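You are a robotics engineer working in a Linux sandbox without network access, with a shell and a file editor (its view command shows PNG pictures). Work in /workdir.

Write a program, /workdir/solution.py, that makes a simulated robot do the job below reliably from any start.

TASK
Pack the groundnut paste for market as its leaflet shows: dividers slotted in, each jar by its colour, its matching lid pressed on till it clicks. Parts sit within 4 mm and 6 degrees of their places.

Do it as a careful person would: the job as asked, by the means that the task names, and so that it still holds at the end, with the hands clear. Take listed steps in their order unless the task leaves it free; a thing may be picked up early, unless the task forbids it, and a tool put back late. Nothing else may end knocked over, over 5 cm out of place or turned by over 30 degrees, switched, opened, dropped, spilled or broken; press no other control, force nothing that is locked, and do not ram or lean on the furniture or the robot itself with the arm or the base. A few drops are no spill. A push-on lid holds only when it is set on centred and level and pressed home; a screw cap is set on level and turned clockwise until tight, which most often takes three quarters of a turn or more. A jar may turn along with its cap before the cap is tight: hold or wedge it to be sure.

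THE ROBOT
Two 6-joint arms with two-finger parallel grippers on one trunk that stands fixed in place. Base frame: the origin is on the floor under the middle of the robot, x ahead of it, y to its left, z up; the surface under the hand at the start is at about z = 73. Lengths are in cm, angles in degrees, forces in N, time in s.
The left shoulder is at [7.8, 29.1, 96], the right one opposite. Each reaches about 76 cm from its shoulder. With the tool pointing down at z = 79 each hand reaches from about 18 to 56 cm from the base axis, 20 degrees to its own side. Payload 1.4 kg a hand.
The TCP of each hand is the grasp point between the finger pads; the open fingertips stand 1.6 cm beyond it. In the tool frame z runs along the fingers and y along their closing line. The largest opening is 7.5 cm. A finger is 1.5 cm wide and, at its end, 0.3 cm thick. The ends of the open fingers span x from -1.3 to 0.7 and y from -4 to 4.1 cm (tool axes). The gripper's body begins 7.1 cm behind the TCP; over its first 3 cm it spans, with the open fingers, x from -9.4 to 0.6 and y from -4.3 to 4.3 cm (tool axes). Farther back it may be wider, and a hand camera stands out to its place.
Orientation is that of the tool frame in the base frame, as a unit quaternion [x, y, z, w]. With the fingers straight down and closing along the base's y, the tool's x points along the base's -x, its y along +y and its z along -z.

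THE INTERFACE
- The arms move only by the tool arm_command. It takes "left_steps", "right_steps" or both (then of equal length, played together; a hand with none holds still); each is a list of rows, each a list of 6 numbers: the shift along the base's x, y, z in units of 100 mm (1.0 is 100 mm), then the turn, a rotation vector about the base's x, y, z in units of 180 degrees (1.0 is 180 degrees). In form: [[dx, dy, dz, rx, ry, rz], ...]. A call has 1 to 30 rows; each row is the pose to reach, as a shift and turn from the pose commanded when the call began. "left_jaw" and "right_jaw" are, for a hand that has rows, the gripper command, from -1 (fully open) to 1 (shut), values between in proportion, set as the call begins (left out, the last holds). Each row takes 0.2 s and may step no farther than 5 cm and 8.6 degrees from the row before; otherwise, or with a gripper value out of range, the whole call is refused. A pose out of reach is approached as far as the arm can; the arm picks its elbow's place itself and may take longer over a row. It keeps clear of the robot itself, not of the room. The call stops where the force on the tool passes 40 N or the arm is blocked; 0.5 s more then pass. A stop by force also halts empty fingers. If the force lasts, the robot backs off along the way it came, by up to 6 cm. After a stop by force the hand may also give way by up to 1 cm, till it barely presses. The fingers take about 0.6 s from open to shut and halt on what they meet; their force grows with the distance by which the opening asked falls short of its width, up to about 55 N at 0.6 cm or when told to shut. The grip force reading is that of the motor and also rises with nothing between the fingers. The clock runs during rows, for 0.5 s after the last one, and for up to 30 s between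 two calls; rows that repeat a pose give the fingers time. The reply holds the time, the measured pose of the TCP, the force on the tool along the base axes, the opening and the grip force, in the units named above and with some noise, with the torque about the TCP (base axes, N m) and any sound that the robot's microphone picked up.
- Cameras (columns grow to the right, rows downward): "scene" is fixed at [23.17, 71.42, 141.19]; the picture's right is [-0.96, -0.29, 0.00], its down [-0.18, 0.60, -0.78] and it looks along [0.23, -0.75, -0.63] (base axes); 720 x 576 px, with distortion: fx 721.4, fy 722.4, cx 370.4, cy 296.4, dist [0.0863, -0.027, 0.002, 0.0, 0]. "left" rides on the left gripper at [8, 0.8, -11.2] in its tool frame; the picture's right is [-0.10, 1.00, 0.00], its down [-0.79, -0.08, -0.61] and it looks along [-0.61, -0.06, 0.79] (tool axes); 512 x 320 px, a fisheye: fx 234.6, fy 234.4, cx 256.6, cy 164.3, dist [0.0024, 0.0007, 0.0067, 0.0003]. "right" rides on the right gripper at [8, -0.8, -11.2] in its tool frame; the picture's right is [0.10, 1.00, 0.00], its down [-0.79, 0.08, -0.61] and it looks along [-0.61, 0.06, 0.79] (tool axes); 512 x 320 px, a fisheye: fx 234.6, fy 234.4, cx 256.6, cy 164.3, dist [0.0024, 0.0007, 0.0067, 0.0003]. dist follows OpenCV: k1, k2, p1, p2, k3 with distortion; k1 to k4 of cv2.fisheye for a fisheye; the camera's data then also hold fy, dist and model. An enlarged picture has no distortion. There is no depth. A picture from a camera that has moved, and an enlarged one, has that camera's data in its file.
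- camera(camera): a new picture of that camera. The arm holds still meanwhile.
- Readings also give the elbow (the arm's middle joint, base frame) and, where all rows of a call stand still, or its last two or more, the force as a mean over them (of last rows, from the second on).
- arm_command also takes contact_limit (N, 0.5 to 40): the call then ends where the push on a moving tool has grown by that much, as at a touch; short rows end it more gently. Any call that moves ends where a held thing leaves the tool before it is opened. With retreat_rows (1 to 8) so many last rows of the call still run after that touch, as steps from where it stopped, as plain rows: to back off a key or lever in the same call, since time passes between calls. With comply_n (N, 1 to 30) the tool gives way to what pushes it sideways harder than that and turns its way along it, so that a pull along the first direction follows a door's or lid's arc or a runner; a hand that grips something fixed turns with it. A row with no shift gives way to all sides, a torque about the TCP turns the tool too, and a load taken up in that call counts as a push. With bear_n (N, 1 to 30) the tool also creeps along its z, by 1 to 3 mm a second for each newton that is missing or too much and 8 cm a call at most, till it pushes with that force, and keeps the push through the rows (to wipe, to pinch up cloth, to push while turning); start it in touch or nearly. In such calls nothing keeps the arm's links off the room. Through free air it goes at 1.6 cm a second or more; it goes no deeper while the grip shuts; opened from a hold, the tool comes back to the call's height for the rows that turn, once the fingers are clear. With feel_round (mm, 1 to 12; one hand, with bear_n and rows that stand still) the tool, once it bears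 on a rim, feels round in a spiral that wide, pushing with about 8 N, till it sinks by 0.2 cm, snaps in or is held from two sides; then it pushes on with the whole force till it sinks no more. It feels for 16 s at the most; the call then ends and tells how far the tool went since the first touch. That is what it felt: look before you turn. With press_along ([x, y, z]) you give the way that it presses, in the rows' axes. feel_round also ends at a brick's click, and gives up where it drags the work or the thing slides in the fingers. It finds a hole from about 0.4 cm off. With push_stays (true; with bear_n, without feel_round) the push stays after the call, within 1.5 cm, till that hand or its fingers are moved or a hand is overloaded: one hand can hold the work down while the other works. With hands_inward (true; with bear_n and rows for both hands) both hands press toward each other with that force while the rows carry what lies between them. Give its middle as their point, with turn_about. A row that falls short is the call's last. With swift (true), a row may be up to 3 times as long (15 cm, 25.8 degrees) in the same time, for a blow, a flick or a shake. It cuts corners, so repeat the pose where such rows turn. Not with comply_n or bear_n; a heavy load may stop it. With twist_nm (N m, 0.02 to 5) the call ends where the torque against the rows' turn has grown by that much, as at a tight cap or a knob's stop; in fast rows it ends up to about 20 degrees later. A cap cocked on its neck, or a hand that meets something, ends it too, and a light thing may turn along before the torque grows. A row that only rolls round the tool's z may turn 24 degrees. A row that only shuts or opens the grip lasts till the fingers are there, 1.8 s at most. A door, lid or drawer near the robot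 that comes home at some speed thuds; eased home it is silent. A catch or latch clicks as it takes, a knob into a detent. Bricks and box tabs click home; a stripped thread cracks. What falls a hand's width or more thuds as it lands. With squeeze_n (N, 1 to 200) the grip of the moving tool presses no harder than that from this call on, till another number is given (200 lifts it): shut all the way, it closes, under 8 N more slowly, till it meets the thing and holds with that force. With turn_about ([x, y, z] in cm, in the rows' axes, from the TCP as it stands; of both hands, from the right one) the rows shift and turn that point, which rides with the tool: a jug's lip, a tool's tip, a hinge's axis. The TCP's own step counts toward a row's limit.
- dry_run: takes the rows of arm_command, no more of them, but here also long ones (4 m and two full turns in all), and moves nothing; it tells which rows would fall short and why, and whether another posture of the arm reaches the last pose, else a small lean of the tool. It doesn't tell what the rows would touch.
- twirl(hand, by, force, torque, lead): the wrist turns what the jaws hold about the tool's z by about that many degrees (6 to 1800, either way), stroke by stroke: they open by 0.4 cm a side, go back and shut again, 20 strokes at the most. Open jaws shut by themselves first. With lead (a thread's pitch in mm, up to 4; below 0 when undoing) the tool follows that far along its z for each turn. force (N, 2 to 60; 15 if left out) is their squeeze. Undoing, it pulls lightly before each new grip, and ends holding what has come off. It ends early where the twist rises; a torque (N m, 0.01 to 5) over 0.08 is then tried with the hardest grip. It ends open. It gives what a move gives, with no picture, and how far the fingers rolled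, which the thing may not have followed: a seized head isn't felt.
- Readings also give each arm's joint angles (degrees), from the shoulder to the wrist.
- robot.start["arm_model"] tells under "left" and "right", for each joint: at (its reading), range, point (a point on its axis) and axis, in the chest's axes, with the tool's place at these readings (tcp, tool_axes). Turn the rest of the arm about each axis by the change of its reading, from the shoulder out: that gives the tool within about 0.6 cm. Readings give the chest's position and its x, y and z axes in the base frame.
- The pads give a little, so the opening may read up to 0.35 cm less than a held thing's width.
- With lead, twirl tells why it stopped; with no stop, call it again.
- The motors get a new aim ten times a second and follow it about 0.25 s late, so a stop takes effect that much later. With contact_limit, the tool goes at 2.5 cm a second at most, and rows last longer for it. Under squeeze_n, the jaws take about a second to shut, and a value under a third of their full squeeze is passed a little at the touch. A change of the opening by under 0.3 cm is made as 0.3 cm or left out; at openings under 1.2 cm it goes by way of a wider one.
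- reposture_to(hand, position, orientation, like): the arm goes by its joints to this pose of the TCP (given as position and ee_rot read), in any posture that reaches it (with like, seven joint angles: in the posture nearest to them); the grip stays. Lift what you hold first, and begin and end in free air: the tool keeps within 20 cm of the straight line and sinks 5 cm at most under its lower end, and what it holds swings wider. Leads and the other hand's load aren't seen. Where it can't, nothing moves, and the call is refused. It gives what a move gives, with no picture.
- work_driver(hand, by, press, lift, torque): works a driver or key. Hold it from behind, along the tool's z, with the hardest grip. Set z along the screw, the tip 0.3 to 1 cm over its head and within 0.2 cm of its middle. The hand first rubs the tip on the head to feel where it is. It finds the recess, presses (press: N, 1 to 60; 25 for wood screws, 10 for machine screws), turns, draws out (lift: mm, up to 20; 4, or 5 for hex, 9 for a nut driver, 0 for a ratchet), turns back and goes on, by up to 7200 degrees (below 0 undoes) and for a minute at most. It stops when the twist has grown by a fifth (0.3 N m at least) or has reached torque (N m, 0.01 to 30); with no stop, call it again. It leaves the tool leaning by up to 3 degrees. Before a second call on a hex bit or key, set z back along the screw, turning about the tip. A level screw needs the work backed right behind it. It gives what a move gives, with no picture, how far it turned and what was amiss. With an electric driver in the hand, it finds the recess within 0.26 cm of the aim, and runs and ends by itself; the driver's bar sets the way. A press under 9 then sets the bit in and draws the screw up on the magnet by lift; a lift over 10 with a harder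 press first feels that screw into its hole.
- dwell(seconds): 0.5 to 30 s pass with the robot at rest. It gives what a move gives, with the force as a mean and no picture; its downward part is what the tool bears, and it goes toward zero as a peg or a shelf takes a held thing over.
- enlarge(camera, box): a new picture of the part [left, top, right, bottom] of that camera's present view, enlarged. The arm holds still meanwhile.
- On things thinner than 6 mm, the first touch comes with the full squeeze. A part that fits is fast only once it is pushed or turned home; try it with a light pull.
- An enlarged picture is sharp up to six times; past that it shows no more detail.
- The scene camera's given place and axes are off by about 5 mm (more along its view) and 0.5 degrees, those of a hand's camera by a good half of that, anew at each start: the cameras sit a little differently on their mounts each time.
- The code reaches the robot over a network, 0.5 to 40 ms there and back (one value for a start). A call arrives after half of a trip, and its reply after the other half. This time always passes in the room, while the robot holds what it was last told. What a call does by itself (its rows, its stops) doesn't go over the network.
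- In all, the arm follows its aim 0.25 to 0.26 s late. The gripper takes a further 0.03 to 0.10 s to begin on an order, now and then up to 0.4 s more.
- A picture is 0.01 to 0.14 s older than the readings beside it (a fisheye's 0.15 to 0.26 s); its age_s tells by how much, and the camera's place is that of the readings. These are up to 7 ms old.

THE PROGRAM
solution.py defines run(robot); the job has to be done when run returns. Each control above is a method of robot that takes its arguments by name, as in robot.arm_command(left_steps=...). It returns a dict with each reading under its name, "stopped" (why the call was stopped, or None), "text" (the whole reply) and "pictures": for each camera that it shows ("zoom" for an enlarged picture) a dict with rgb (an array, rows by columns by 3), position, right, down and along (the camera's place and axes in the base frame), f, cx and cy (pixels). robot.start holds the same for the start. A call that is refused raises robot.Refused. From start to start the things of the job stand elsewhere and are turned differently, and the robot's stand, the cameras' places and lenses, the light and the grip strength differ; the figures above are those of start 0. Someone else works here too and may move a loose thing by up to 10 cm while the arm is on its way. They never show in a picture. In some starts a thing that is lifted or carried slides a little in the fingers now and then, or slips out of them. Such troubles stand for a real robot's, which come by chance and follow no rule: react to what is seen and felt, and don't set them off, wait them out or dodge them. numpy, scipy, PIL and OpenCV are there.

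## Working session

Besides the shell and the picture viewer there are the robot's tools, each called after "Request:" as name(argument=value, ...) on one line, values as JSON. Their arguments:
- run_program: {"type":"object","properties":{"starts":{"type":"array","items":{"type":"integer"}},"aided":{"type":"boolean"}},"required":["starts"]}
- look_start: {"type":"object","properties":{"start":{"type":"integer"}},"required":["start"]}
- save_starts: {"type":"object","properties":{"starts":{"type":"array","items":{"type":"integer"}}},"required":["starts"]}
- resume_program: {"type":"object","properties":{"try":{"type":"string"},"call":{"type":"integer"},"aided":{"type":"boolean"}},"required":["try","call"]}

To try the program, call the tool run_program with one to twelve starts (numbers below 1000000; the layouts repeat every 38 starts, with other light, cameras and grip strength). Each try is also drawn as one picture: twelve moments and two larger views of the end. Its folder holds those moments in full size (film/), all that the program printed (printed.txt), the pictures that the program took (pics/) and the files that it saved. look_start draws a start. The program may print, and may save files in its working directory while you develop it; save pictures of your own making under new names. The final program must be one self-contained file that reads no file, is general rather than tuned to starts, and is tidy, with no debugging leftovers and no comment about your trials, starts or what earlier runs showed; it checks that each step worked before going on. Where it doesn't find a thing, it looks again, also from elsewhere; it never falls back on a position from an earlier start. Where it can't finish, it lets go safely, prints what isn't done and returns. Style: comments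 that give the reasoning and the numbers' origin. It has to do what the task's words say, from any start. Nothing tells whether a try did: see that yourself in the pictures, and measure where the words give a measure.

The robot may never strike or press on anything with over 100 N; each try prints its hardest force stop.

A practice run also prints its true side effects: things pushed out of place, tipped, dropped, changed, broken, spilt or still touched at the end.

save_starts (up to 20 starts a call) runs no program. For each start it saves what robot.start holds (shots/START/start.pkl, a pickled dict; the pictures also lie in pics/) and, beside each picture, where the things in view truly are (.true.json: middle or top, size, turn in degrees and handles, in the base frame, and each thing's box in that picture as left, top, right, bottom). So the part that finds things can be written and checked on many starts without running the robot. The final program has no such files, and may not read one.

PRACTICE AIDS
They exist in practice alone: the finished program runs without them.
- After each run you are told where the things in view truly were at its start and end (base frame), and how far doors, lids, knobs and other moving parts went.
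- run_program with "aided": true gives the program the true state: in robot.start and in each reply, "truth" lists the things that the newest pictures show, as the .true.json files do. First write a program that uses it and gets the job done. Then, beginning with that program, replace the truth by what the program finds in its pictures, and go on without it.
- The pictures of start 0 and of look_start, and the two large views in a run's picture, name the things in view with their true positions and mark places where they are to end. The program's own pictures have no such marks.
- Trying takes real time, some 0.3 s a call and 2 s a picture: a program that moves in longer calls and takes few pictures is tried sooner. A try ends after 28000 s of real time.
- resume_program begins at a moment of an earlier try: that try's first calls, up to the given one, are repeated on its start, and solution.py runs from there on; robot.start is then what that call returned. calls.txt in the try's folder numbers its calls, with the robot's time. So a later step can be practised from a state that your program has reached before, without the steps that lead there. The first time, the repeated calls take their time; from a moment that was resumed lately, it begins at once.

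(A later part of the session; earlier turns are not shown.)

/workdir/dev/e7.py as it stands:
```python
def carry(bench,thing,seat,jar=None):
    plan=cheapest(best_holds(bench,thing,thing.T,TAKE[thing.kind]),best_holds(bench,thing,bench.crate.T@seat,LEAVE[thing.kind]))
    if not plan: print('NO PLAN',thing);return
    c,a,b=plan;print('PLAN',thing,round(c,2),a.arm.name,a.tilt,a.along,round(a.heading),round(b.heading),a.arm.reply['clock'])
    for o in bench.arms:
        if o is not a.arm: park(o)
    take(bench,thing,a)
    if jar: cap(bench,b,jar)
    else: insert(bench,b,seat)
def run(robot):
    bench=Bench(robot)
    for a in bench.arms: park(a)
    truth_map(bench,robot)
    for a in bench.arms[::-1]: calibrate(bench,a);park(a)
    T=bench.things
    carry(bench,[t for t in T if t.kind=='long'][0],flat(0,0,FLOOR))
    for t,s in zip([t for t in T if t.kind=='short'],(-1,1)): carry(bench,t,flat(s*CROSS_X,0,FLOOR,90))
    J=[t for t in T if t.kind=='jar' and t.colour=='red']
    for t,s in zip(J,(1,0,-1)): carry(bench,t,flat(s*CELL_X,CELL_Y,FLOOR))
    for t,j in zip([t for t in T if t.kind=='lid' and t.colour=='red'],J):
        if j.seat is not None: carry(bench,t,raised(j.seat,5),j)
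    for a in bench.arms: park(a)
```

```bash
cd /workdir/dev; wc -l src/*.py dbg.py e7.py; cat src/00_head.py src/10_geom.py src/20_shapes.py
```

```text
   18 src/00_head.py
  190 src/10_geom.py
  105 src/20_shapes.py
  243 src/30_vision.py
  148 src/40_arm.py
  131 src/50_world.py
   87 src/60_plan.py
  178 src/70_skills.py
   48 dbg.py
   22 e7.py
 1170 total
"""Pack a market crate of groundnut paste as its leaflet shows.

The order is the leaflet's: the long divider, the two short ones, the red jars
along the red wall, the yellow jars along the yellow wall, the red lids, the
yellow lids.

The slots leave 1 mm of play, while the hands truly lie up to 1 cm and 6 degrees
from their readings. So the scene camera only gives a rough map, and every grasp
and every setting down is steered by the hand's own camera, which sees the held
part and its place in one picture. Lengths are in cm and angles in degrees.
"""
import itertools

import cv2
import numpy as np
from scipy.spatial import ConvexHull
from scipy.spatial.transform import Rotation


# ---------------------------------------------------------------------------
# Rigid poses, as 4 x 4 matrices
# ---------------------------------------------------------------------------

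UP = np.array([0.0, 0.0, 1.0])
norm = np.linalg.norm


def sin(angle):
    return np.sin(np.radians(angle))


def cos(angle):
    return np.cos(np.radians(angle))


def wrap(angle):
    return (angle + 180.0) % 360.0 - 180.0


def bearing(v):
    return np.degrees(np.arctan2(v[1], v[0]))


def toward(angle):
    return np.array([cos(angle), sin(angle), 0.0])


def unit(v):
    return v / np.maximum(norm(v, axis=-1, keepdims=True), 1e-9)


def turn(axis, angle):
    """Rotation matrix about the x, y or z axis (0, 1 or 2)."""
    i, j = (axis + 1) % 3, (axis + 2) % 3
    R = np.eye(3)
    R[i, i] = R[j, j] = cos(angle)
    R[j, i] = sin(angle)
    R[i, j] = -R[j, i]
    return R


def rotation(vector):
    return Rotation.from_rotvec(vector, degrees=True).as_matrix()


def rotvec(R):
    return Rotation.from_matrix(R).as_rotvec(degrees=True)


def pose(p=(0, 0, 0), R=np.eye(3)):
    T = np.eye(4)
    T[:3, :3], T[:3, 3] = R, p
    return T


def flat(x, y, z, yaw=0.0):
    return pose((x, y, z), turn(2, yaw))


def inv(T):
    return pose(-T[:3, :3].T @ T[:3, 3], T[:3, :3].T)


def apply(T, points):
    return np.asarray(points, float) @ T[:3, :3].T + T[:3, 3]


def shifted(T, shift):
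    return pose(shift) @ T


def raised(T, height):
    return shifted(T, UP * height)


def yaw_of(T):
    return bearing(T[:3, 0])


def tilt_of(T):
    return np.degrees(np.arccos(np.clip(T[2, 2], -1, 1)))


def twist(v, pivot):
    """The motion that turns by v[:3] about the pivot and shifts by v[3:]."""
    R = rotation(v[:3])
    return pose(pivot + v[3:] - R @ pivot, R)


def between(A, B, t):
    R = rotation(t * rotvec(B[:3, :3] @ A[:3, :3].T)) @ A[:3, :3]
    return pose(A[:3, 3] + t * (B[:3, 3] - A[:3, 3]), R)


def gap(A, B):
    """Distance and angle between two poses."""
    return norm(B[:3, 3] - A[:3, 3]), norm(rotvec(B[:3, :3] @ A[:3, :3].T))


def righting(axis):
    """The smallest rotation that sets this axis upright."""
    about = np.cross(axis, UP)
    return rotation(unit(about) * np.degrees(np.arctan2(norm(about), axis[2])))


# ---------------------------------------------------------------------------
# Solids: each can be hit by rays and can list points along its edges
# ---------------------------------------------------------------------------

EDGE_STEP = 0.45


class Block:
    """A convex solid with flat faces, whose edges are rounded by `bevel`."""

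    def __init__(self, corners, stuff, bevel=0.0):
        self.corners = np.array(corners, float)
        self.stuff = self.top = stuff
        self.planes = np.unique(ConvexHull(self.corners).equations.round(6), axis=0)
        on = abs(self.corners @ self.planes[:, :3].T + self.planes[:, 3]) < 1e-4
        rows = []
        for a, b in itertools.combinations(range(len(self.corners)), 2):
            faces = self.planes[on[a] & on[b], :3]
            if len(faces) == 2 and faces[0] @ faces[1] < 0.9:
                span = self.corners[b] - self.corners[a]
                n = max(1, round(norm(span) / EDGE_STEP))
                rows += [(self.corners[a] + span * (i + 0.5) / n, unit(span), *faces, np.full(3, bevel))
                         for i in range(n)]
        self._edges = np.array(rows).transpose(1, 0, 2)

    def edges(self, eye):
        """Points, tangents, the normals of the two faces that meet there, and the rounding."""
        return self._edges

    def hit(self, eye, rays):
        """Distance along each ray to the solid (inf for a miss), and the normal there."""
        slope = rays @ self.planes[:, :3].T
        slope[abs(slope) < 1e-9] = 1e-9
        t = -(self.planes[:, :3] @ eye + self.planes[:, 3]) / slope
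        entries = np.where(slope < 0, t, -np.inf)
        enter, leave = entries.max(1), np.where(slope > 0, t, np.inf).min(1)
        return np.where((enter < leave) & (enter > 0), enter, np.inf), self.planes[entries.argmax(1), :3]

    def distance(self, points):
        return (points @ self.planes[:, :3].T + self.planes[:, 3]).max(1)


def box(xs, ys, zs, stuff, bevel=0.0):
    return Block(list(itertools.product(xs, ys, zs)), stuff, bevel)


class Drum:
    """An upright cylinder round the z axis."""

    def __init__(self, radius, zs, stuff, top=None, bevel=(0.0, 0.0)):
        self.radius, self.zs, self.stuff, self.top, self.bevel = radius, zs, stuff, top or stuff, bevel
        self.corners = np.array(list(itertools.product((-radius, radius), (-radius, radius), zs)))

    def edges(self, eye):
        around = np.array([toward(a) for a in np.arange(0, 360, 9)])
        rows = [(self.radius * n + z * UP, np.cross(UP, n), n, sign * UP, np.full(3, bevel))
                for z, sign, bevel in zip(self.zs, (-1, 1), self.bevel) for n in around]
        if norm(eye[:2]) > self.radius:
            half = np.degrees(np.arccos(self.radius / norm(eye[:2])))
            count = round((self.zs[1] - self.zs[0]) / EDGE_STEP)
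            for n in (toward(bearing(eye) + half), toward(bearing(eye) - half)):
                for i in range(count):
                    z = self.zs[0] + (self.zs[1] - self.zs[0]) * (i + 0.5) / count
                    rows.append((self.radius * n + z * UP, UP, n, n, np.zeros(3)))
        return np.array(rows).transpose(1, 0, 2)

    def hit(self, eye, rays):
        a = np.maximum((rays[:, :2] ** 2).sum(1), 1e-12)
        b = rays[:, :2] @ eye[:2]
        square = b * b - a * (eye[:2] @ eye[:2] - self.radius ** 2)
        root = np.sqrt(np.maximum(square, 0))
        climb = np.where(abs(rays[:, 2]) < 1e-9, 1e-9, rays[:, 2])
        caps = (np.array(self.zs)[:, None] - eye[2]) / climb
        side, cap = (-b - root) / a, caps.min(0)
        enter, leave = np.maximum(side, cap), np.minimum((-b + root) / a, caps.max(0))
        normal = np.where((cap > side)[:, None], -np.sign(climb)[:, None] * UP,
                          unit((eye + rays * side[:, None]) * [1, 1, 0]))
        return np.where((square > 0) & (enter < leave) & (enter > 0), enter, np.inf), normal

    def distance(self, points):
        return np.maximum(norm(points[:, :2], axis=1) - self.radius,
                          np.maximum(self.zs[0] - points[:, 2], points[:, 2] - self.zs[1]))


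# ---------------------------------------------------------------------------
# The things of the job. Their sizes were measured in enlarged pictures.
# ---------------------------------------------------------------------------

TABLE = 73.0
# The crate: x runs along it, y toward its red wall, z up from the table.
CRATE_X, CRATE_Y, RIM = 10.7, 7.4, 4.6
WALL, LINER, FLOOR, SLOT = 0.6, 0.5, 0.9, 0.8
CROSS_X = 3.3           # the short dividers' slots lie this far from the middle
CELL_X, CELL_Y = 6.6, 3.3
# Dividers: x runs along them, z up from their lower edge.
LONG, SHORT, BOARD, BOARD_H = 20.0, 13.4, 0.6, 3.6
RACK_PITCH, RACK_FLOOR = 4.2, 0.8
JAR_R, JAR_H, NECK_R, FOIL_R, SHOULDER, LABEL = 2.7, 6.2, 2.35, 2.15, 4.95, (1.3, 4.45)
LID_R, LID_H = 2.75, 1.6

# Each stuff's colour as log(R/G) and log(G/B): these hardly change with the
# light, and only the difference between two stuffs is ever used.
STUFFS = {
    "table": (0.28, 0.10), "wood": (0.30, 0.35), "pale": (0.20, 0.30), "red": (1.15, -0.15),
    "yellow": (0.25, 1.45), "paste": (0.48, 0.75), "foil": (0.0, -0.15), "dark": (0.0, -0.15),
    "hidden": (0.0, 0.0),
}
STUFF_ID = {name: i for i, name in enumerate(STUFFS)}
CHROMA = np.array(list(STUFFS.values()))


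def crate_shape():
    x, y, zs = CRATE_X - WALL, CRATE_Y - WALL, (FLOOR, RIM)
    parts = [box((-CRATE_X, CRATE_X), (-CRATE_Y, CRATE_Y), (0, FLOOR), "wood", 0.05)]
    for s, paint in ((1, "red"), (-1, "yellow")):
        parts.append(box((-CRATE_X, CRATE_X), (s * y, s * CRATE_Y), zs, paint, 0.05))
        parts.append(box((s * x, s * CRATE_X), (-y, y), zs, "wood", 0.05))
        for xs in ((-x, -CROSS_X - SLOT / 2), (-CROSS_X + SLOT / 2, CROSS_X - SLOT / 2), (CROSS_X + SLOT / 2, x)):
            parts.append(box(xs, (s * (y - LINER), s * y), zs, "wood", 0.1))
        for ys in ((LINER - y, -SLOT / 2), (SLOT / 2, y - LINER)):
            parts.append(box((s * (x - LINER), s * x), ys, zs, "wood", 0.1))
    return parts


def divider_shape(length):
    """The long one is notched twice from above, a short one once from below."""
    ys, half, end = (-BOARD / 2, BOARD / 2), BOARD_H / 2, length / 2
    notches, whole, cut = ((-CROSS_X, CROSS_X), (0, half), (half, BOARD_H)) if length == LONG else \
        ((0,), (half, BOARD_H), (0, half))
    stops = [-end] + [x + s * SLOT / 2 for x in notches for s in (-1, 1)] + [end]
    return [box((-end, end), ys, whole, "pale")] + [box(xs, ys, cut, "pale") for xs in zip(stops[::2], stops[1::2])]


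def jar_shape(colour):
    return [Drum(JAR_R, (0, LABEL[0]), "paste", bevel=(0.15, 0)), Drum(JAR_R, LABEL, colour),
            Drum(JAR_R, (LABEL[1], SHOULDER), "paste", bevel=(0, 0.2)),
            Drum(NECK_R, (SHOULDER, JAR_H - 0.01), "paste", bevel=(0, 0.2)),
            Drum(FOIL_R, (JAR_H - 0.01, JAR_H), "paste", "foil")]


def lid_shape(colour):
    return [Drum(LID_R, (0, LID_H), colour, bevel=(0.05, 0.1))]


def rack_shape():
    rails = [box((-5, 5), (k * RACK_PITCH + s * 0.4, k * RACK_PITCH + s * 0.9), (RACK_FLOOR, 1.8), "table")
             for k in (-1, 0, 1) for s in (-1, 1)]
    return [box((-5, 5), (-5.5, 5.5), (0, RACK_FLOOR), "table")] + rails


CRATE = crate_shape()
SHAPES = {"crate": lambda _: CRATE, "rack": lambda _: rack_shape(), "long": lambda _: divider_shape(LONG),
          "short": lambda _: divider_shape(SHORT), "jar": jar_shape, "lid": lid_shape}
ROUND = ("jar", "lid")
# Plainer solids, for keeping clear of things.
HULLS = {
    "crate": [box((-CRATE_X, CRATE_X), (-CRATE_Y, CRATE_Y), (0, FLOOR), "wood")]
    + [box((-CRATE_X, CRATE_X), (s * CRATE_Y, s * (CRATE_Y - WALL - LINER)), (0, RIM), "wood") for s in (-1, 1)]
    + [box((s * CRATE_X, s * (CRATE_X - WALL - LINER)), (-CRATE_Y, CRATE_Y), (0, RIM), "wood") for s in (-1, 1)],
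    "rack": [box((-5, 5), (-5.5, 5.5), (0, 1.8), "wood")],
    "long": [box((-LONG / 2, LONG / 2), (-BOARD / 2, BOARD / 2), (0, BOARD_H), "pale")],
    "short": [box((-SHORT / 2, SHORT / 2), (-BOARD / 2, BOARD / 2), (0, BOARD_H), "pale")],
    "jar": [Drum(JAR_R, (0, JAR_H), "paste")],
    "lid": [Drum(LID_R, (0, LID_H), "paste")],
}


def finger_shape(side, stuff, grow=0.0):
    """A finger in tool axes with its pad on the plane y = 0, as a tip and a root.

    Each level gives z, the far end of the finger along x, and its thickness.
    """
    levels = [(1.55, -0.4, 0.25), (-1.3, -3.1, 0.8), (-5.3, -8.0, 2.4), (-6.4, -9.2, 2.4)]
    rings = [[(x, side * y, z + (grow if z > 0 else 0)) for x in (0.65 + grow, back - grow) for y in (-grow, thick + grow)]
             for z, back, thick in levels]
    return [Block(rings[0] + rings[1], stuff), Block(rings[1] + rings[2] + rings[3], stuff)]


PINCH = (0.0, 0.0, 0.8)     # where the pads meet what they hold
FINGERS = {side: finger_shape(side, "dark") for side in (-1, 1)}
FINGER_MASKS = {side: finger_shape(side, "hidden", 0.15) for side in (-1, 1)}
PALM_MASK = [box((-9.4, 0.9), (-6.4, 6.4), (-25, -6.0), "hidden")]


def hand_mask(tool, opening):
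    """The bodies by which a hand hides things from its own camera."""
    return [(tool, PALM_MASK)] + [(tool @ pose((0, s * opening / 2, 0)), FINGER_MASKS[s]) for s in (-1, 1)]
```

```bash
cd /workdir/dev; cat src/30_vision.py
```

```text
# ---------------------------------------------------------------------------
# Fitting solids to pictures
# ---------------------------------------------------------------------------

class View:
    """A picture with its camera's pose (x right, y down, z along)."""

    def __init__(self, picture):
        axes = np.array([picture["right"], picture["down"], picture["along"]], float).T
        self.T = pose(picture["position"], Rotation.from_matrix(axes).as_matrix())
        self.f = np.array([picture["f"], picture.get("fy", picture["f"])], float)
        self.centre = np.array([picture["cx"], picture["cy"]], float)
        self.dist, self.model = picture.get("dist"), picture.get("model")
        self.rgb = cv2.GaussianBlur(np.asarray(picture["rgb"], np.float32), (0, 0), 0.7)
        self.size = np.array(self.rgb.shape[1::-1])

    def project(self, points):
        """Pixels of points of the base frame; those behind the camera land far outside."""
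        Y = apply(inv(self.T), points)
        xy = Y[..., :2] / np.maximum(Y[..., 2:], 0.05)
        r2 = np.minimum((xy ** 2).sum(-1, keepdims=True), 400)
        if self.model == "fisheye":
            angle = np.arctan(np.sqrt(r2))
            xy = unit(xy) * angle * (1 + sum(k * angle ** (2 * i + 2) for i, k in enumerate(self.dist)))
        elif self.dist is not None:
            k1, k2, p1, p2, k3 = self.dist
            r2, x, y = np.minimum(r2, 1), xy[..., :1], xy[..., 1:]
            xy = xy * (1 + k1 * r2 + k2 * r2 ** 2 + k3 * r2 ** 3) + np.concatenate(
                [2 * p1 * x * y + p2 * (r2 + 2 * x * x), p1 * (r2 + 2 * y * y) + 2 * p2 * x * y], -1)
        return np.where(Y[..., 2:] > 0.5, xy * self.f + self.centre, -1e4)

    def inside(self, pixels, margin=0):
        return ((pixels >= margin) & (pixels <= self.size - 1 - margin)).all(-1)


def sample(image, pixels):
    """The image's values at an array of pixels (any shape, x and y last)."""
    flat_pixels = pixels.reshape(-1, 2).astype(np.float32)
    # cv2.remap takes maps of under 32767 rows and columns, so they are folded.
    padded = np.zeros((-(-len(flat_pixels) // 1024) * 1024, 2), np.float32)
    padded[:len(flat_pixels)] = flat_pixels
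    values = cv2.remap(image, padded.reshape(-1, 1024, 2), None, cv2.INTER_LINEAR, borderMode=cv2.BORDER_REPLICATE)
    return values.reshape(len(padded), -1)[:len(flat_pixels)].reshape(pixels.shape[:-1] + image.shape[2:])


def features(rgb):
    """Log brightness and the two log colour ratios; the 8 calms the grain of dark pixels."""
    r, g, b = np.moveaxis(np.log(rgb + 8.0), -1, 0)
    return np.stack([(r + g) / 2, r - g, g - b], -1)


def cast(scene, eye, rays):
    """What each ray meets first in a scene of (pose, solids): distance, stuff, normal, index of the body."""
    far = np.full(len(rays), np.inf)
    stuff, normal, body = np.zeros(len(rays), int), np.tile(UP, (len(rays), 1)), np.full(len(rays), -1)
    for index, (T, solids) in enumerate(scene):
        local_eye, local_rays = apply(inv(T), eye), rays @ T[:3, :3]
        for solid in solids:
            t, n = solid.hit(local_eye, local_rays)
            nearer = t < far
            if nearer.any():
                far[nearer], normal[nearer], body[nearer] = t[nearer], n[nearer] @ T[:3, :3].T, index
                stuff[nearer] = np.where(n[nearer, 2] > 0.9, STUFF_ID[solid.top], STUFF_ID[solid.stuff])
    return far, stuff, normal, body


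class Outline:
    """The edges of some bodies that a view should show, and the change of colour across each."""

    def __init__(self, view, bodies, others):
        eye = view.T[:3, 3]
        points, tangents, outward = [], [], []
        for T, solids in bodies:
            local_eye = apply(inv(T), eye)
            for solid in solids:
                X, t, n1, n2, bevel = solid.edges(local_eye)
                sight = unit(X - local_eye)
                front1, front2 = (n1 * sight).sum(1) < 1e-3, (n2 * sight).sum(1) < 1e-3
                # A rounded edge shows where the line of sight grazes it or, seen
                # from the front, in the middle of its rounding.
                out = unit(np.cross(sight, t))
                out *= np.sign((out * (n1 + n2)).sum(1))[:, None]
                out = np.where((front1 & front2)[:, None], unit(n1 + n2), out)
                X, corner = X + bevel * (out - n1 - n2), X + 0.02 * (n1 + n2)
                points.append(apply(T, X[front1 | front2]))
                tangents.append(t[front1 | front2] @ T[:3, :3].T)
                outward.append(apply(T, corner[front1 | front2]))
        X, t, corner = np.vstack(points), np.vstack(tangents), np.vstack(outward)
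        scene = list(bodies) + list(others)
        keep = np.flatnonzero(view.inside(view.project(X), 4))
        keep = keep[cast(scene, eye, unit(corner[keep] - eye))[0] > norm(corner[keep] - eye, axis=1) - 0.2]
        # Coinciding edges of touching solids count once.
        keep = keep[np.unique(np.round(np.c_[X[keep] / 0.12, abs(t[keep]) * 2]), axis=0, return_index=True)[1]]
        X, t = X[keep], t[keep]
        depth = norm(X - eye, axis=1)
        across = np.cross(unit(X - eye), t)
        slant = norm(across, axis=1)
        aside = unit(across) * np.maximum(0.09, 1.5 * depth / view.f[0])[:, None]
        (far_a, stuff_a, normal_a, body_a), (far_b, stuff_b, normal_b, body_b) = (
            cast(scene, eye, unit(X + s * aside - eye)) for s in (-1, 1))
        own = ((body_a >= 0) & (body_a < len(bodies))) | ((body_b >= 0) & (body_b < len(bodies)))
        with np.errstate(invalid="ignore"):
            differs = (stuff_a != stuff_b) | ((normal_a * normal_b).sum(1) < 0.6) | (abs(far_a - far_b) > 1.5)
        keep = (own & differs & (np.minimum(far_a, far_b) > depth - 2.0) & (slant > 0.2)
                & (stuff_a != STUFF_ID["hidden"]) & (stuff_b != STUFF_ID["hidden"]))
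        self.view, self.points, self.tangents, self.aside = view, X[keep], t[keep], aside[keep]
        self.step = CHROMA[stuff_b[keep]] - CHROMA[stuff_a[keep]]
        self.coloured = norm(self.step, axis=1) > 0.4
        # Bare wood is brighter than the table and the fingers; elsewhere the sign is unknown.
        light = [np.isin(s[keep], (STUFF_ID["pale"], STUFF_ID["wood"])) for s in (stuff_a, stuff_b)]
        pale_top = [(s[keep] == STUFF_ID["pale"]) & (n[keep, 2] > 0.8) for s, n in ((stuff_a, normal_a), (stuff_b, normal_b))]
        dark = [s[keep] == STUFF_ID["dark"] for s in (stuff_a, stuff_b)]
        self.sign = np.sign(pale_top[1] * 1.0 - pale_top[0] + (light[1] & dark[0]) - (light[0] & dark[1]))

    def linearise(self, motion, pivot):
        """Pixels, edge normals, edge lengths and the pixels' change with a further twist."""
        X = apply(motion, self.points)
        pixels = self.view.project(X)
        along = self.view.project(X + self.tangents @ motion[:3, :3].T * 0.05) - pixels
        normals = unit(along[:, ::-1] * [-1, 1])
        normals *= np.sign(((self.view.project(X + self.aside) - pixels) * normals).sum(1))[:, None]
        change = np.stack([(self.view.project(apply(twist(e * 0.01, pivot), X)) - pixels) / 0.01 for e in np.eye(6)], -1)
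        return pixels, normals, norm(along, axis=1) * EDGE_STEP / 0.05, change

    def match(self, jump):
        """How well a jump of features (..., edges, 3) suits each edge, from 0 to 1."""
        size = np.maximum((self.step ** 2).sum(1), 1e-6)
        by_colour = np.clip((jump[..., 1:] * self.step).sum(-1) / size / 0.5, 0, 1)
        contrast = np.where(self.sign == 0, norm(jump, axis=-1), jump[..., 0] * self.sign)
        return np.where(self.coloured, by_colour, np.clip(contrast / 0.3, 0, 1) * np.where(self.sign == 0, 0.4, 0.7))

    def peaks(self, pixels, normals, lengths, reach):
        """The four best steps of colour across each edge within reach: offsets (px) and weights."""
        offsets = np.arange(-reach - 3, reach + 4)
        along = normals[:, ::-1] * [-1, 1] * np.minimum(lengths, 14)[:, None]
        grid = (pixels[:, None, None] + offsets[:, None, None] * normals[:, None, None]
                + np.linspace(-0.4, 0.4, 5)[:, None] * along[:, None, None])
        profile = sample(self.view.rgb, grid).mean(2)
        slope = norm(profile[:, 2:] - profile[:, :-2], axis=-1)[:, 1:-1]
        before, here, after = slope[:, :-2], slope[:, 1:-1], slope[:, 2:]
        tone = features(profile)
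        weight = self.match((tone[:, 5:-1] - tone[:, 1:-5]).transpose(1, 0, 2)).T
        weight = weight * ((here >= before) & (here > after)) * self.view.inside(grid[:, 3:-3, 2], 2)
        exact = offsets[3:-3] + np.clip(0.5 * (after - before) / np.maximum(2 * here - before - after, 1e-6), -0.5, 0.5)
        best = np.argsort(-weight, 1)[:, :4]
        return np.take_along_axis(exact, best, 1), np.take_along_axis(weight, best, 1)


class Fit:
    """Finds the common motion of some bodies that lays their edges on those in the views.

    The motion is a twist about the pivot. `spread` (6 x k) holds its independent
    standard deviations as columns, so a fit can be tied to a plane or an axis.
    `others` are bodies that stay put and only hide things or lie behind them.
    """

    def __init__(self, views, bodies, others, pivot, spread, search=True):
        self.views, self.bodies, self.others, self.pivot, self.spread = views, bodies, others, pivot, spread
        self.z = np.zeros(spread.shape[1])
        self.cov = np.eye(len(self.z))
        self.score, self.count = 0.0, 0
        if search:
            self._search()
        for reach in (7, 4):
            self._refine(reach)

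    @property
    def motion(self):
        return twist(self.spread @ self.z, self.pivot)

    def doubt(self, point):
        """Standard deviations of the fitted place of a point along the base's axes."""
        lever = np.c_[np.cross(np.eye(3), point - self.pivot).T * np.pi / 180, np.eye(3)] @ self.spread
        return np.sqrt(np.diag(lever @ self.cov @ lever.T))

    def _outlines(self):
        moved = [(self.motion @ T, solids) for T, solids in self.bodies]
        return [o for o in (Outline(view, moved, self.others) for view in self.views) if len(o.points)]

    def _linearise(self, outline):
        pixels, normals, lengths, change = outline.linearise(np.eye(4), self.pivot + (self.spread @ self.z)[3:])
        return pixels, normals, lengths, change @ self.spread

    def _search(self):
        """Cross-entropy search: draw motions, keep the best, and look at ever finer detail."""
        rng = np.random.default_rng(0)
        root = np.eye(len(self.z)) * 1.3
        tones = {id(view): features(view.rgb) for view in self.views}
        for stage in range(9):
            if stage % 3 == 0:
                start = self.z
                found = [(o, *self._linearise(o)) for o in self._outlines()]
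            if not found:
                return
            draws = self.z + rng.standard_normal((400, len(self.z))) @ root.T
            draws[0] = self.z
            total, edges = np.zeros(len(draws)), 0
            for outline, pixels, normals, _, change in found:
                scatter = np.median(norm(np.einsum("ni,nij->nj", normals, change) @ root, axis=1))
                width = float(np.clip(scatter * 0.35, 1.5, 7))
                tone = cv2.GaussianBlur(tones[id(outline.view)], (0, 0), width * 0.6)
                at = pixels + (change @ (draws - start).T).transpose(2, 0, 1)
                jump = sample(tone, at + width * normals) - sample(tone, at - width * normals)
                total += (outline.match(jump) * outline.view.inside(at)).sum(1)
                edges += len(pixels)
            total = total / edges - 0.002 * (draws ** 2).sum(1)
            best = draws[np.argsort(-total)[:30]]
            self.z = best[:12].mean(0)
            root = np.linalg.cholesky(0.8 * np.atleast_2d(np.cov(best.T)) + 0.2 * root @ root.T)

    def _refine(self, reach):
        """Least squares on the nearest suitable steps of colour, with a window that narrows."""
        rows, offsets, weights, ideal = [], [], [], []
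        for outline in self._outlines():
            pixels, normals, lengths, change = self._linearise(outline)
            offset, weight = outline.peaks(pixels, normals, lengths, reach)
            rows.append(np.einsum("ni,nij->nj", normals, change))
            offsets.append(offset)
            weights.append(weight)
            ideal.append(np.where(outline.coloured, 1.0, np.where(outline.sign == 0, 0.4, 0.7)))
        if not rows:
            self.score, self.count = 0.0, 0
            return
        J, offset, weight, ideal = np.vstack(rows), np.vstack(offsets), np.vstack(weights), np.concatenate(ideal)
        step = np.zeros(len(self.z))
        for window in np.geomspace(reach / 2, 0.9, 8):
            miss = offset - (J @ step)[:, None]
            share = weight * np.exp(-0.5 * (miss / window) ** 2)
            trust = share.max(1) * share.sum(1) / (share.sum(1) + 0.05) / max(window, 1.2) ** 2
            target = (share * offset).sum(1) / np.maximum(share.sum(1), 1e-9)
            info = J.T @ (J * trust[:, None]) + np.eye(len(self.z))
            step = np.linalg.solve(info, J.T @ (trust * target) - self.z)
        self.z, self.cov = self.z + step, np.linalg.inv(info)
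        found = (weight * (abs(offset - (J @ step)[:, None]) < 1.6)).max(1)
        self.score, self.count = found.sum() / ideal.sum(), int((found > 0.2).sum())


def spread(turns, shifts):
    """Independent deviations about and along the base's axes, as columns; zeros are left out."""
    columns = np.diag(np.r_[np.broadcast_to(turns, 3), np.broadcast_to(shifts, 3)].astype(float))
    return columns[:, columns.any(0)]
```

```bash
cd /workdir/dev; cat src/40_arm.py src/50_world.py
```

```text
# ---------------------------------------------------------------------------
# An arm. Its joints are: swing, shoulder, elbow, wrist pitch, wrist side, roll.
# The lengths and ranges are those of robot.start["arm_model"].
# ---------------------------------------------------------------------------

UPPER_ARM, FOREARM, WRIST, STRAIGHT = 26.4, 25.22, 7.4, 13.76
TOOL_FROM_WRIST = np.array([4.4, 0.0, 16.63])
DOWN = np.diag([-1.0, 1.0, -1.0])
# The ranges less some room for the dither; the elbow stays well short of straight.
LOWEST = np.array([-120.0, -60.0, 26.0, -85.0, -80.0, -115.0])
HIGHEST = np.array([120.0, 110.0, 165.0, 85.0, 80.0, 115.0])
# Friction holds each joint until its command is about this far off. The signs
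# make the joints' swings cancel at the tool, so that dithered rows stay short.
DEAD_BAND = np.array([0.55, 2.2, -1.6, -1.3, -1.1, 0.8])
FULL_OPENING = 7.5


def shoulder(side):
    return np.array([6.0, 30.0 * side, 96.0])


def forward(side, q):
    a, b, c = np.cumsum(q[1:4])
    out = 2.0 + UPPER_ARM * sin(a) + FOREARM * sin(b - STRAIGHT) + WRIST * sin(c)
    up = UPPER_ARM * cos(a) + FOREARM * cos(b - STRAIGHT) + WRIST * cos(c)
    R = turn(2, q[0]) @ turn(1, c - 180) @ turn(0, q[4]) @ turn(2, q[5]) @ DOWN
    return pose(shoulder(side) + out * toward(q[0]) + up * UP + R @ TOOL_FROM_WRIST, R)


def inverse(side, T):
    """The joints for a tool pose; beyond its reach the arm comes out straight."""
    wrist = T[:3, 3] - T[:3, :3] @ TOOL_FROM_WRIST - shoulder(side)
    swing = bearing(wrist)
    M = turn(2, -swing) @ T[:3, :3] @ DOWN
    pitch = 180 + bearing((M[2, 2], M[0, 2]))
    out, up = norm(wrist[:2]) - 2.0 - WRIST * sin(pitch), wrist[2] - WRIST * cos(pitch)
    bend = np.degrees(np.arccos(np.clip(
        (out ** 2 + up ** 2 - UPPER_ARM ** 2 - FOREARM ** 2) / (2 * UPPER_ARM * FOREARM), -1, 1)))
    a = bearing((up, out)) - bearing((UPPER_ARM + FOREARM * cos(bend), FOREARM * sin(bend)))
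    b = bend + STRAIGHT
    return np.array([swing, a, b, pitch - a - b, -np.degrees(np.arcsin(M[1, 2])), bearing((M[1, 1], M[1, 0]))])


def attitude(heading, tilt):
    """Tool axes with a level closing line, the fingers leaning from straight down toward the heading."""
    return turn(2, heading) @ turn(1, -tilt) @ DOWN


class Trouble(Exception):
    """A step did not go as planned; the text says what was seen or felt."""


class Arm:
    """Takes and gives true poses: `offsets` holds how far the joints lie from their readings."""

    def __init__(self, robot, name):
        self.robot, self.name, self.side = robot, name, 1 if name == "left" else -1
        self.offsets = np.zeros(6)
        self.heard = ""
        self.take(robot.start)
        # Where the joints would come to rest without friction; all rows count from here.
        self.rest, self.unsure = self.joints, 20.0
        self.given_mount = self.mount = inv(self.tool) @ View(robot.start["pictures"][name]).T
        self.held, self.grip = None, None

    def take(self, reply):
        R = Rotation.from_quat(reply[self.name + "_ee_rot"]).as_matrix()
        self.joints = inverse(self.side, pose(reply[self.name + "_position"], R))
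        self.opening = reply[self.name + "_opening"]
        self.reply = reply

    @property
    def tool(self):
        return forward(self.side, self.joints + self.offsets)

    @property
    def aim(self):
        return forward(self.side, self.rest + self.offsets)

    def solve(self, T):
        return inverse(self.side, T) - self.offsets

    def slack(self, T):
        """Degrees left to the nearest joint limit; below zero out of reach."""
        q = self.solve(T)
        return min((q - LOWEST).min(), (HIGHEST - q).min())

    def look(self, window):
        """An enlarged picture of the hand's camera, with the best known pose of that camera."""
        view = View(self.robot.enlarge(camera=self.name, box=list(window))["pictures"]["zoom"])
        self.joints = inverse(self.side, view.T @ inv(self.given_mount))
        view.T = self.tool @ self.mount
        return view

    def play(self, path, opening=None, **options):
        """Runs rows through these joint readings, in as many calls as it takes."""
        if opening is not None:
            options[self.name + "_jaw"] = float(1 - 2 * opening / FULL_OPENING)
        for first in range(0, len(path), 30):
            part, base = path[first:first + 30], forward(self.side, self.rest)
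            options[self.name + "_steps"] = [
                [*((T[:3, 3] - base[:3, 3]) / 10).tolist(), *(rotvec(T[:3, :3] @ base[:3, :3].T) / 180).tolist()]
                for T in (forward(self.side, q) for q in part)]
            self.take(self.robot.arm_command(**options))
            if self.reply["stopped"]:
                self.rest, self.unsure = self.joints, 20.0
                raise Trouble(f"the {self.name} arm was stopped: {self.reply['stopped']}")
            self.rest = part[-1]

    def rows(self, poses, pace):
        """Joint readings along a chain of poses, `pace` cm or 2.5 times as many degrees apart."""
        chain = [self.aim] + list(poses)
        spans = [max(d, a / 2.5) for d, a in map(gap, chain, chain[1:])]
        marks = np.r_[0, np.cumsum(spans) + 1e-6 * np.arange(1, len(chain))]
        path = []
        for mark in np.linspace(0, marks[-1], int(np.ceil(marks[-1] / pace)) + 1)[1:]:
            i = min(np.searchsorted(marks, mark), len(spans))
            T = between(chain[i - 1], chain[i], (mark - marks[i - 1]) / (marks[i] - marks[i - 1]))
            path.append(np.clip(self.solve(T), LOWEST, HIGHEST))
        return path

    def glide(self, poses, pace=2.5, **options):
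        """A plain move, which friction leaves up to 1 cm off."""
        path = self.rows(poses, pace)
        self.play(path + path[-1:], **options)
        self.unsure += 0.7

    def ease(self, goal, pace=0.4, fade=18, free=True, **options):
        """A move that ends within about 1.5 mm sideways and 3 mm in height.

        The commands swing across each joint's dead band, which cancels the friction
        while the joints themselves swing far less, and the swing fades out at the end.
        In free air the arm's resting place then also shows how much it sags.
        """
        shift, angle = gap(self.aim, goal)
        path = self.rows([goal], max(pace, shift / 26, angle / 65))
        moving, fading = [(q, 1.0) for q in path], [(path[-1], size) for size in np.linspace(1.0, 0.3, fade)]
        for part in [moving + fading] if len(path) + fade < 30 else [moving, fading]:
            self.play([q + DEAD_BAND * size * (-1) ** (i // 2) for i, (q, size) in enumerate(part)] + path[-1:], **options)
        if free:
            # A running mean, as the scatter of one move is as large as the sag.
            gain = self.unsure / (self.unsure + 1)
            self.rest, self.unsure = self.rest + gain * (self.joints - self.rest), gain + 0.05

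    def jaws(self, opening, rows=3, **options):
        self.play([self.rest] * rows, opening, **options)


# ---------------------------------------------------------------------------
# The map of the bench, and the cameras' errors
# ---------------------------------------------------------------------------

# Parts of a hand's picture: the fingers with what they hold, and all that is not hidden by the hand.
NEAR, WIDE = (106, 0, 406, 260), (46, 0, 466, 260)


class Thing:
    def __init__(self, kind, T, colour=None):
        self.kind, self.colour, self.T = kind, colour, T
        self.solids, self.hull = SHAPES[kind](colour), HULLS[kind]
        self.seat = None        # its pose in the crate's frame, once it is packed

    def __str__(self):
        return {"long": "long divider", "short": "short divider"}.get(self.kind, f"{self.colour or 'the'} {self.kind}")


class Bench:
    """Knows where things are, and learns the cameras' errors from every sight of the crate.

    A Kalman filter holds the joint offsets of both arms, the scene camera's twist
    and the crate's x, y and yaw.
    """

    CRATE = slice(18, 21)

    def __init__(self, robot):
        self.robot = robot
        self.arms = [Arm(robot, "left"), Arm(robot, "right")]
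        self.state = np.zeros(21)
        joints, scene = [1.0, 1.2, 1.2, 1.5, 1.5, 3.0], [0.5] * 3 + [0.6] * 3
        self.cov = np.diag(np.square(joints * 2 + scene + [2.0, 2.0, 5.0]))
        for i, arm in enumerate(self.arms):
            arm.offsets = self.state[6 * i:6 * i + 6]
        self.crate, self.things = None, []

    def bodies(self, *but):
        return [(thing.T, thing.solids) for thing in self.things if thing not in but]

    def background(self, arm, *but):
        """All that can hide, or lie behind, the given things in a hand's picture."""
        if arm.held:
            arm.held.T = arm.tool @ arm.grip
        return self.bodies(*but) + hand_mask(arm.tool, arm.opening)

    def put_crate(self, T):
        self.state[self.CRATE] = T[0, 3], T[1, 3], yaw_of(T)
        self.crate.T = T
        for thing in self.things:
            if thing.seat is not None:
                thing.T = T @ thing.seat

    def loosen_crate(self, shift, angle):
        """The crate may have moved by so much."""
        self.cov[self.CRATE, self.CRATE] += np.diag(np.square([shift, shift, angle]))

    def sight_crate(self, view, arm=None):
        """Fits the crate and updates the filter and the view. Returns the crate's pose as this view shows it."""
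        pivot = self.crate.T[:3, 3] + RIM * UP
        # The twist by which each number of the state would move the crate in the view.
        H = np.zeros((6, 21))
        H[[3, 4, 2], [18, 19, 20]] = 1
        if arm:
            first, others = 6 * self.arms.index(arm), self.background(arm, self.crate)
            moves = [forward(arm.side, arm.joints + arm.offsets + 0.01 * e) @ inv(arm.tool) for e in np.eye(6)]
        else:
            first, others = 12, self.bodies(self.crate)
            moves = [twist(0.01 * e, view.T[:3, 3]) for e in np.eye(6)]
        for j, M in enumerate(moves):
            H[:, first + j] = -np.r_[rotvec(M[:3, :3]), apply(M, pivot) - pivot] / 0.01
        # Play in the joints, which no offset explains, is about 0.3 degrees and 1 mm.
        play = np.diag(np.square([0.3] * 3 + [0.1] * 3)) * (1 if arm else 0.1)
        for shift, angle in ((0.05, 0.1), (1.5, 5.0)):
            cov = self.cov.copy()
            cov[self.CRATE, self.CRATE] += np.diag(np.square([shift, shift, angle]))
            root = np.linalg.cholesky(H @ cov @ H.T + play)
            fit = Fit([view], [(self.crate.T, CRATE)], others, pivot, root)
            note("crate", fit)
            if fit.score > 0.5 and fit.count > 40 and norm(fit.z) < 5:
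                break
        else:
            raise Trouble("the crate is not where it was")
        seen = inv(view.T) @ fit.motion @ self.crate.T
        gain = cov @ H.T @ np.linalg.inv(root).T
        self.state += gain @ fit.z
        self.cov = cov - gain @ (np.eye(6) - fit.cov) @ gain.T
        self.cov[first:first + 6, first:first + 6] += np.eye(6) * (0.04 ** 2 if arm else 0)
        self.put_crate(flat(*self.state[18:20], TABLE, self.state[20]))
        view.T = arm.tool @ arm.mount if arm else twist((gain @ fit.z)[12:18], view.T[:3, 3]) @ view.T
        return view.T @ seen

    def sight_fingers(self, view, arm):
        """The camera sits up to 4 mm off its given mount; its picture of the fingers tells how."""
        fingers = [(arm.tool @ pose((0, s * arm.opening / 2, 0)), FINGERS[s]) for s in (-1, 1)]
        fit = Fit([view], fingers, self.bodies() + [(arm.tool, PALM_MASK)], view.T[:3, 3], spread(0.2, 0.25))
        note("fingers", fit)
        if fit.score > 0.35:
            view.T = inv(fit.motion) @ view.T
            arm.mount = inv(arm.tool) @ view.T

    def sight(self, view, arm, thing, shift):
        """Finds a standing thing again, which was known to within `shift`."""
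        yaw = 0 if thing.kind in ROUND else 3 * shift
        fit = Fit([view], [(thing.T, thing.solids)], self.background(arm, thing), thing.T[:3, 3] + UP,
                  spread([0.4, 0.4, yaw], [shift, shift, 0.15]))
        note(str(thing), fit)
        if fit.score < 0.45 or fit.count < 15:
            raise Trouble(f"the {thing} is not where it was")
        thing.T = fit.motion @ thing.T

    def sight_held(self, view, arm, pushed=False):
        """Finds how the held thing sits in the fingers.

        It can slide along the pads, and a push turns it about the pinch; the pads
        keep it from leaning toward either of them.
        """
        thing, others = arm.held, self.background(arm, arm.held)
        across = arm.tool[:3, 1]
        axes = np.kron(np.eye(2), np.c_[np.cross(across, thing.T[:3, 2]), across, thing.T[:3, 2]])
        for slide, angle in ((0.05, 5.0) if pushed else (0.2, 0.5), (0.8, 8.0)):
            fit = Fit([view], [(thing.T, thing.solids)], others, apply(arm.tool, PINCH),
                      axes @ spread([0, angle, 0 if thing.kind in ROUND else 0.2], [slide, 0.06, slide]))
            note("held " + str(thing), fit)
            if fit.score > 0.45 and fit.count > 8:
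                thing.T = fit.motion @ thing.T
                arm.grip = inv(arm.tool) @ thing.T
                return
        raise Trouble(f"the {thing} is not seen in the fingers")
```

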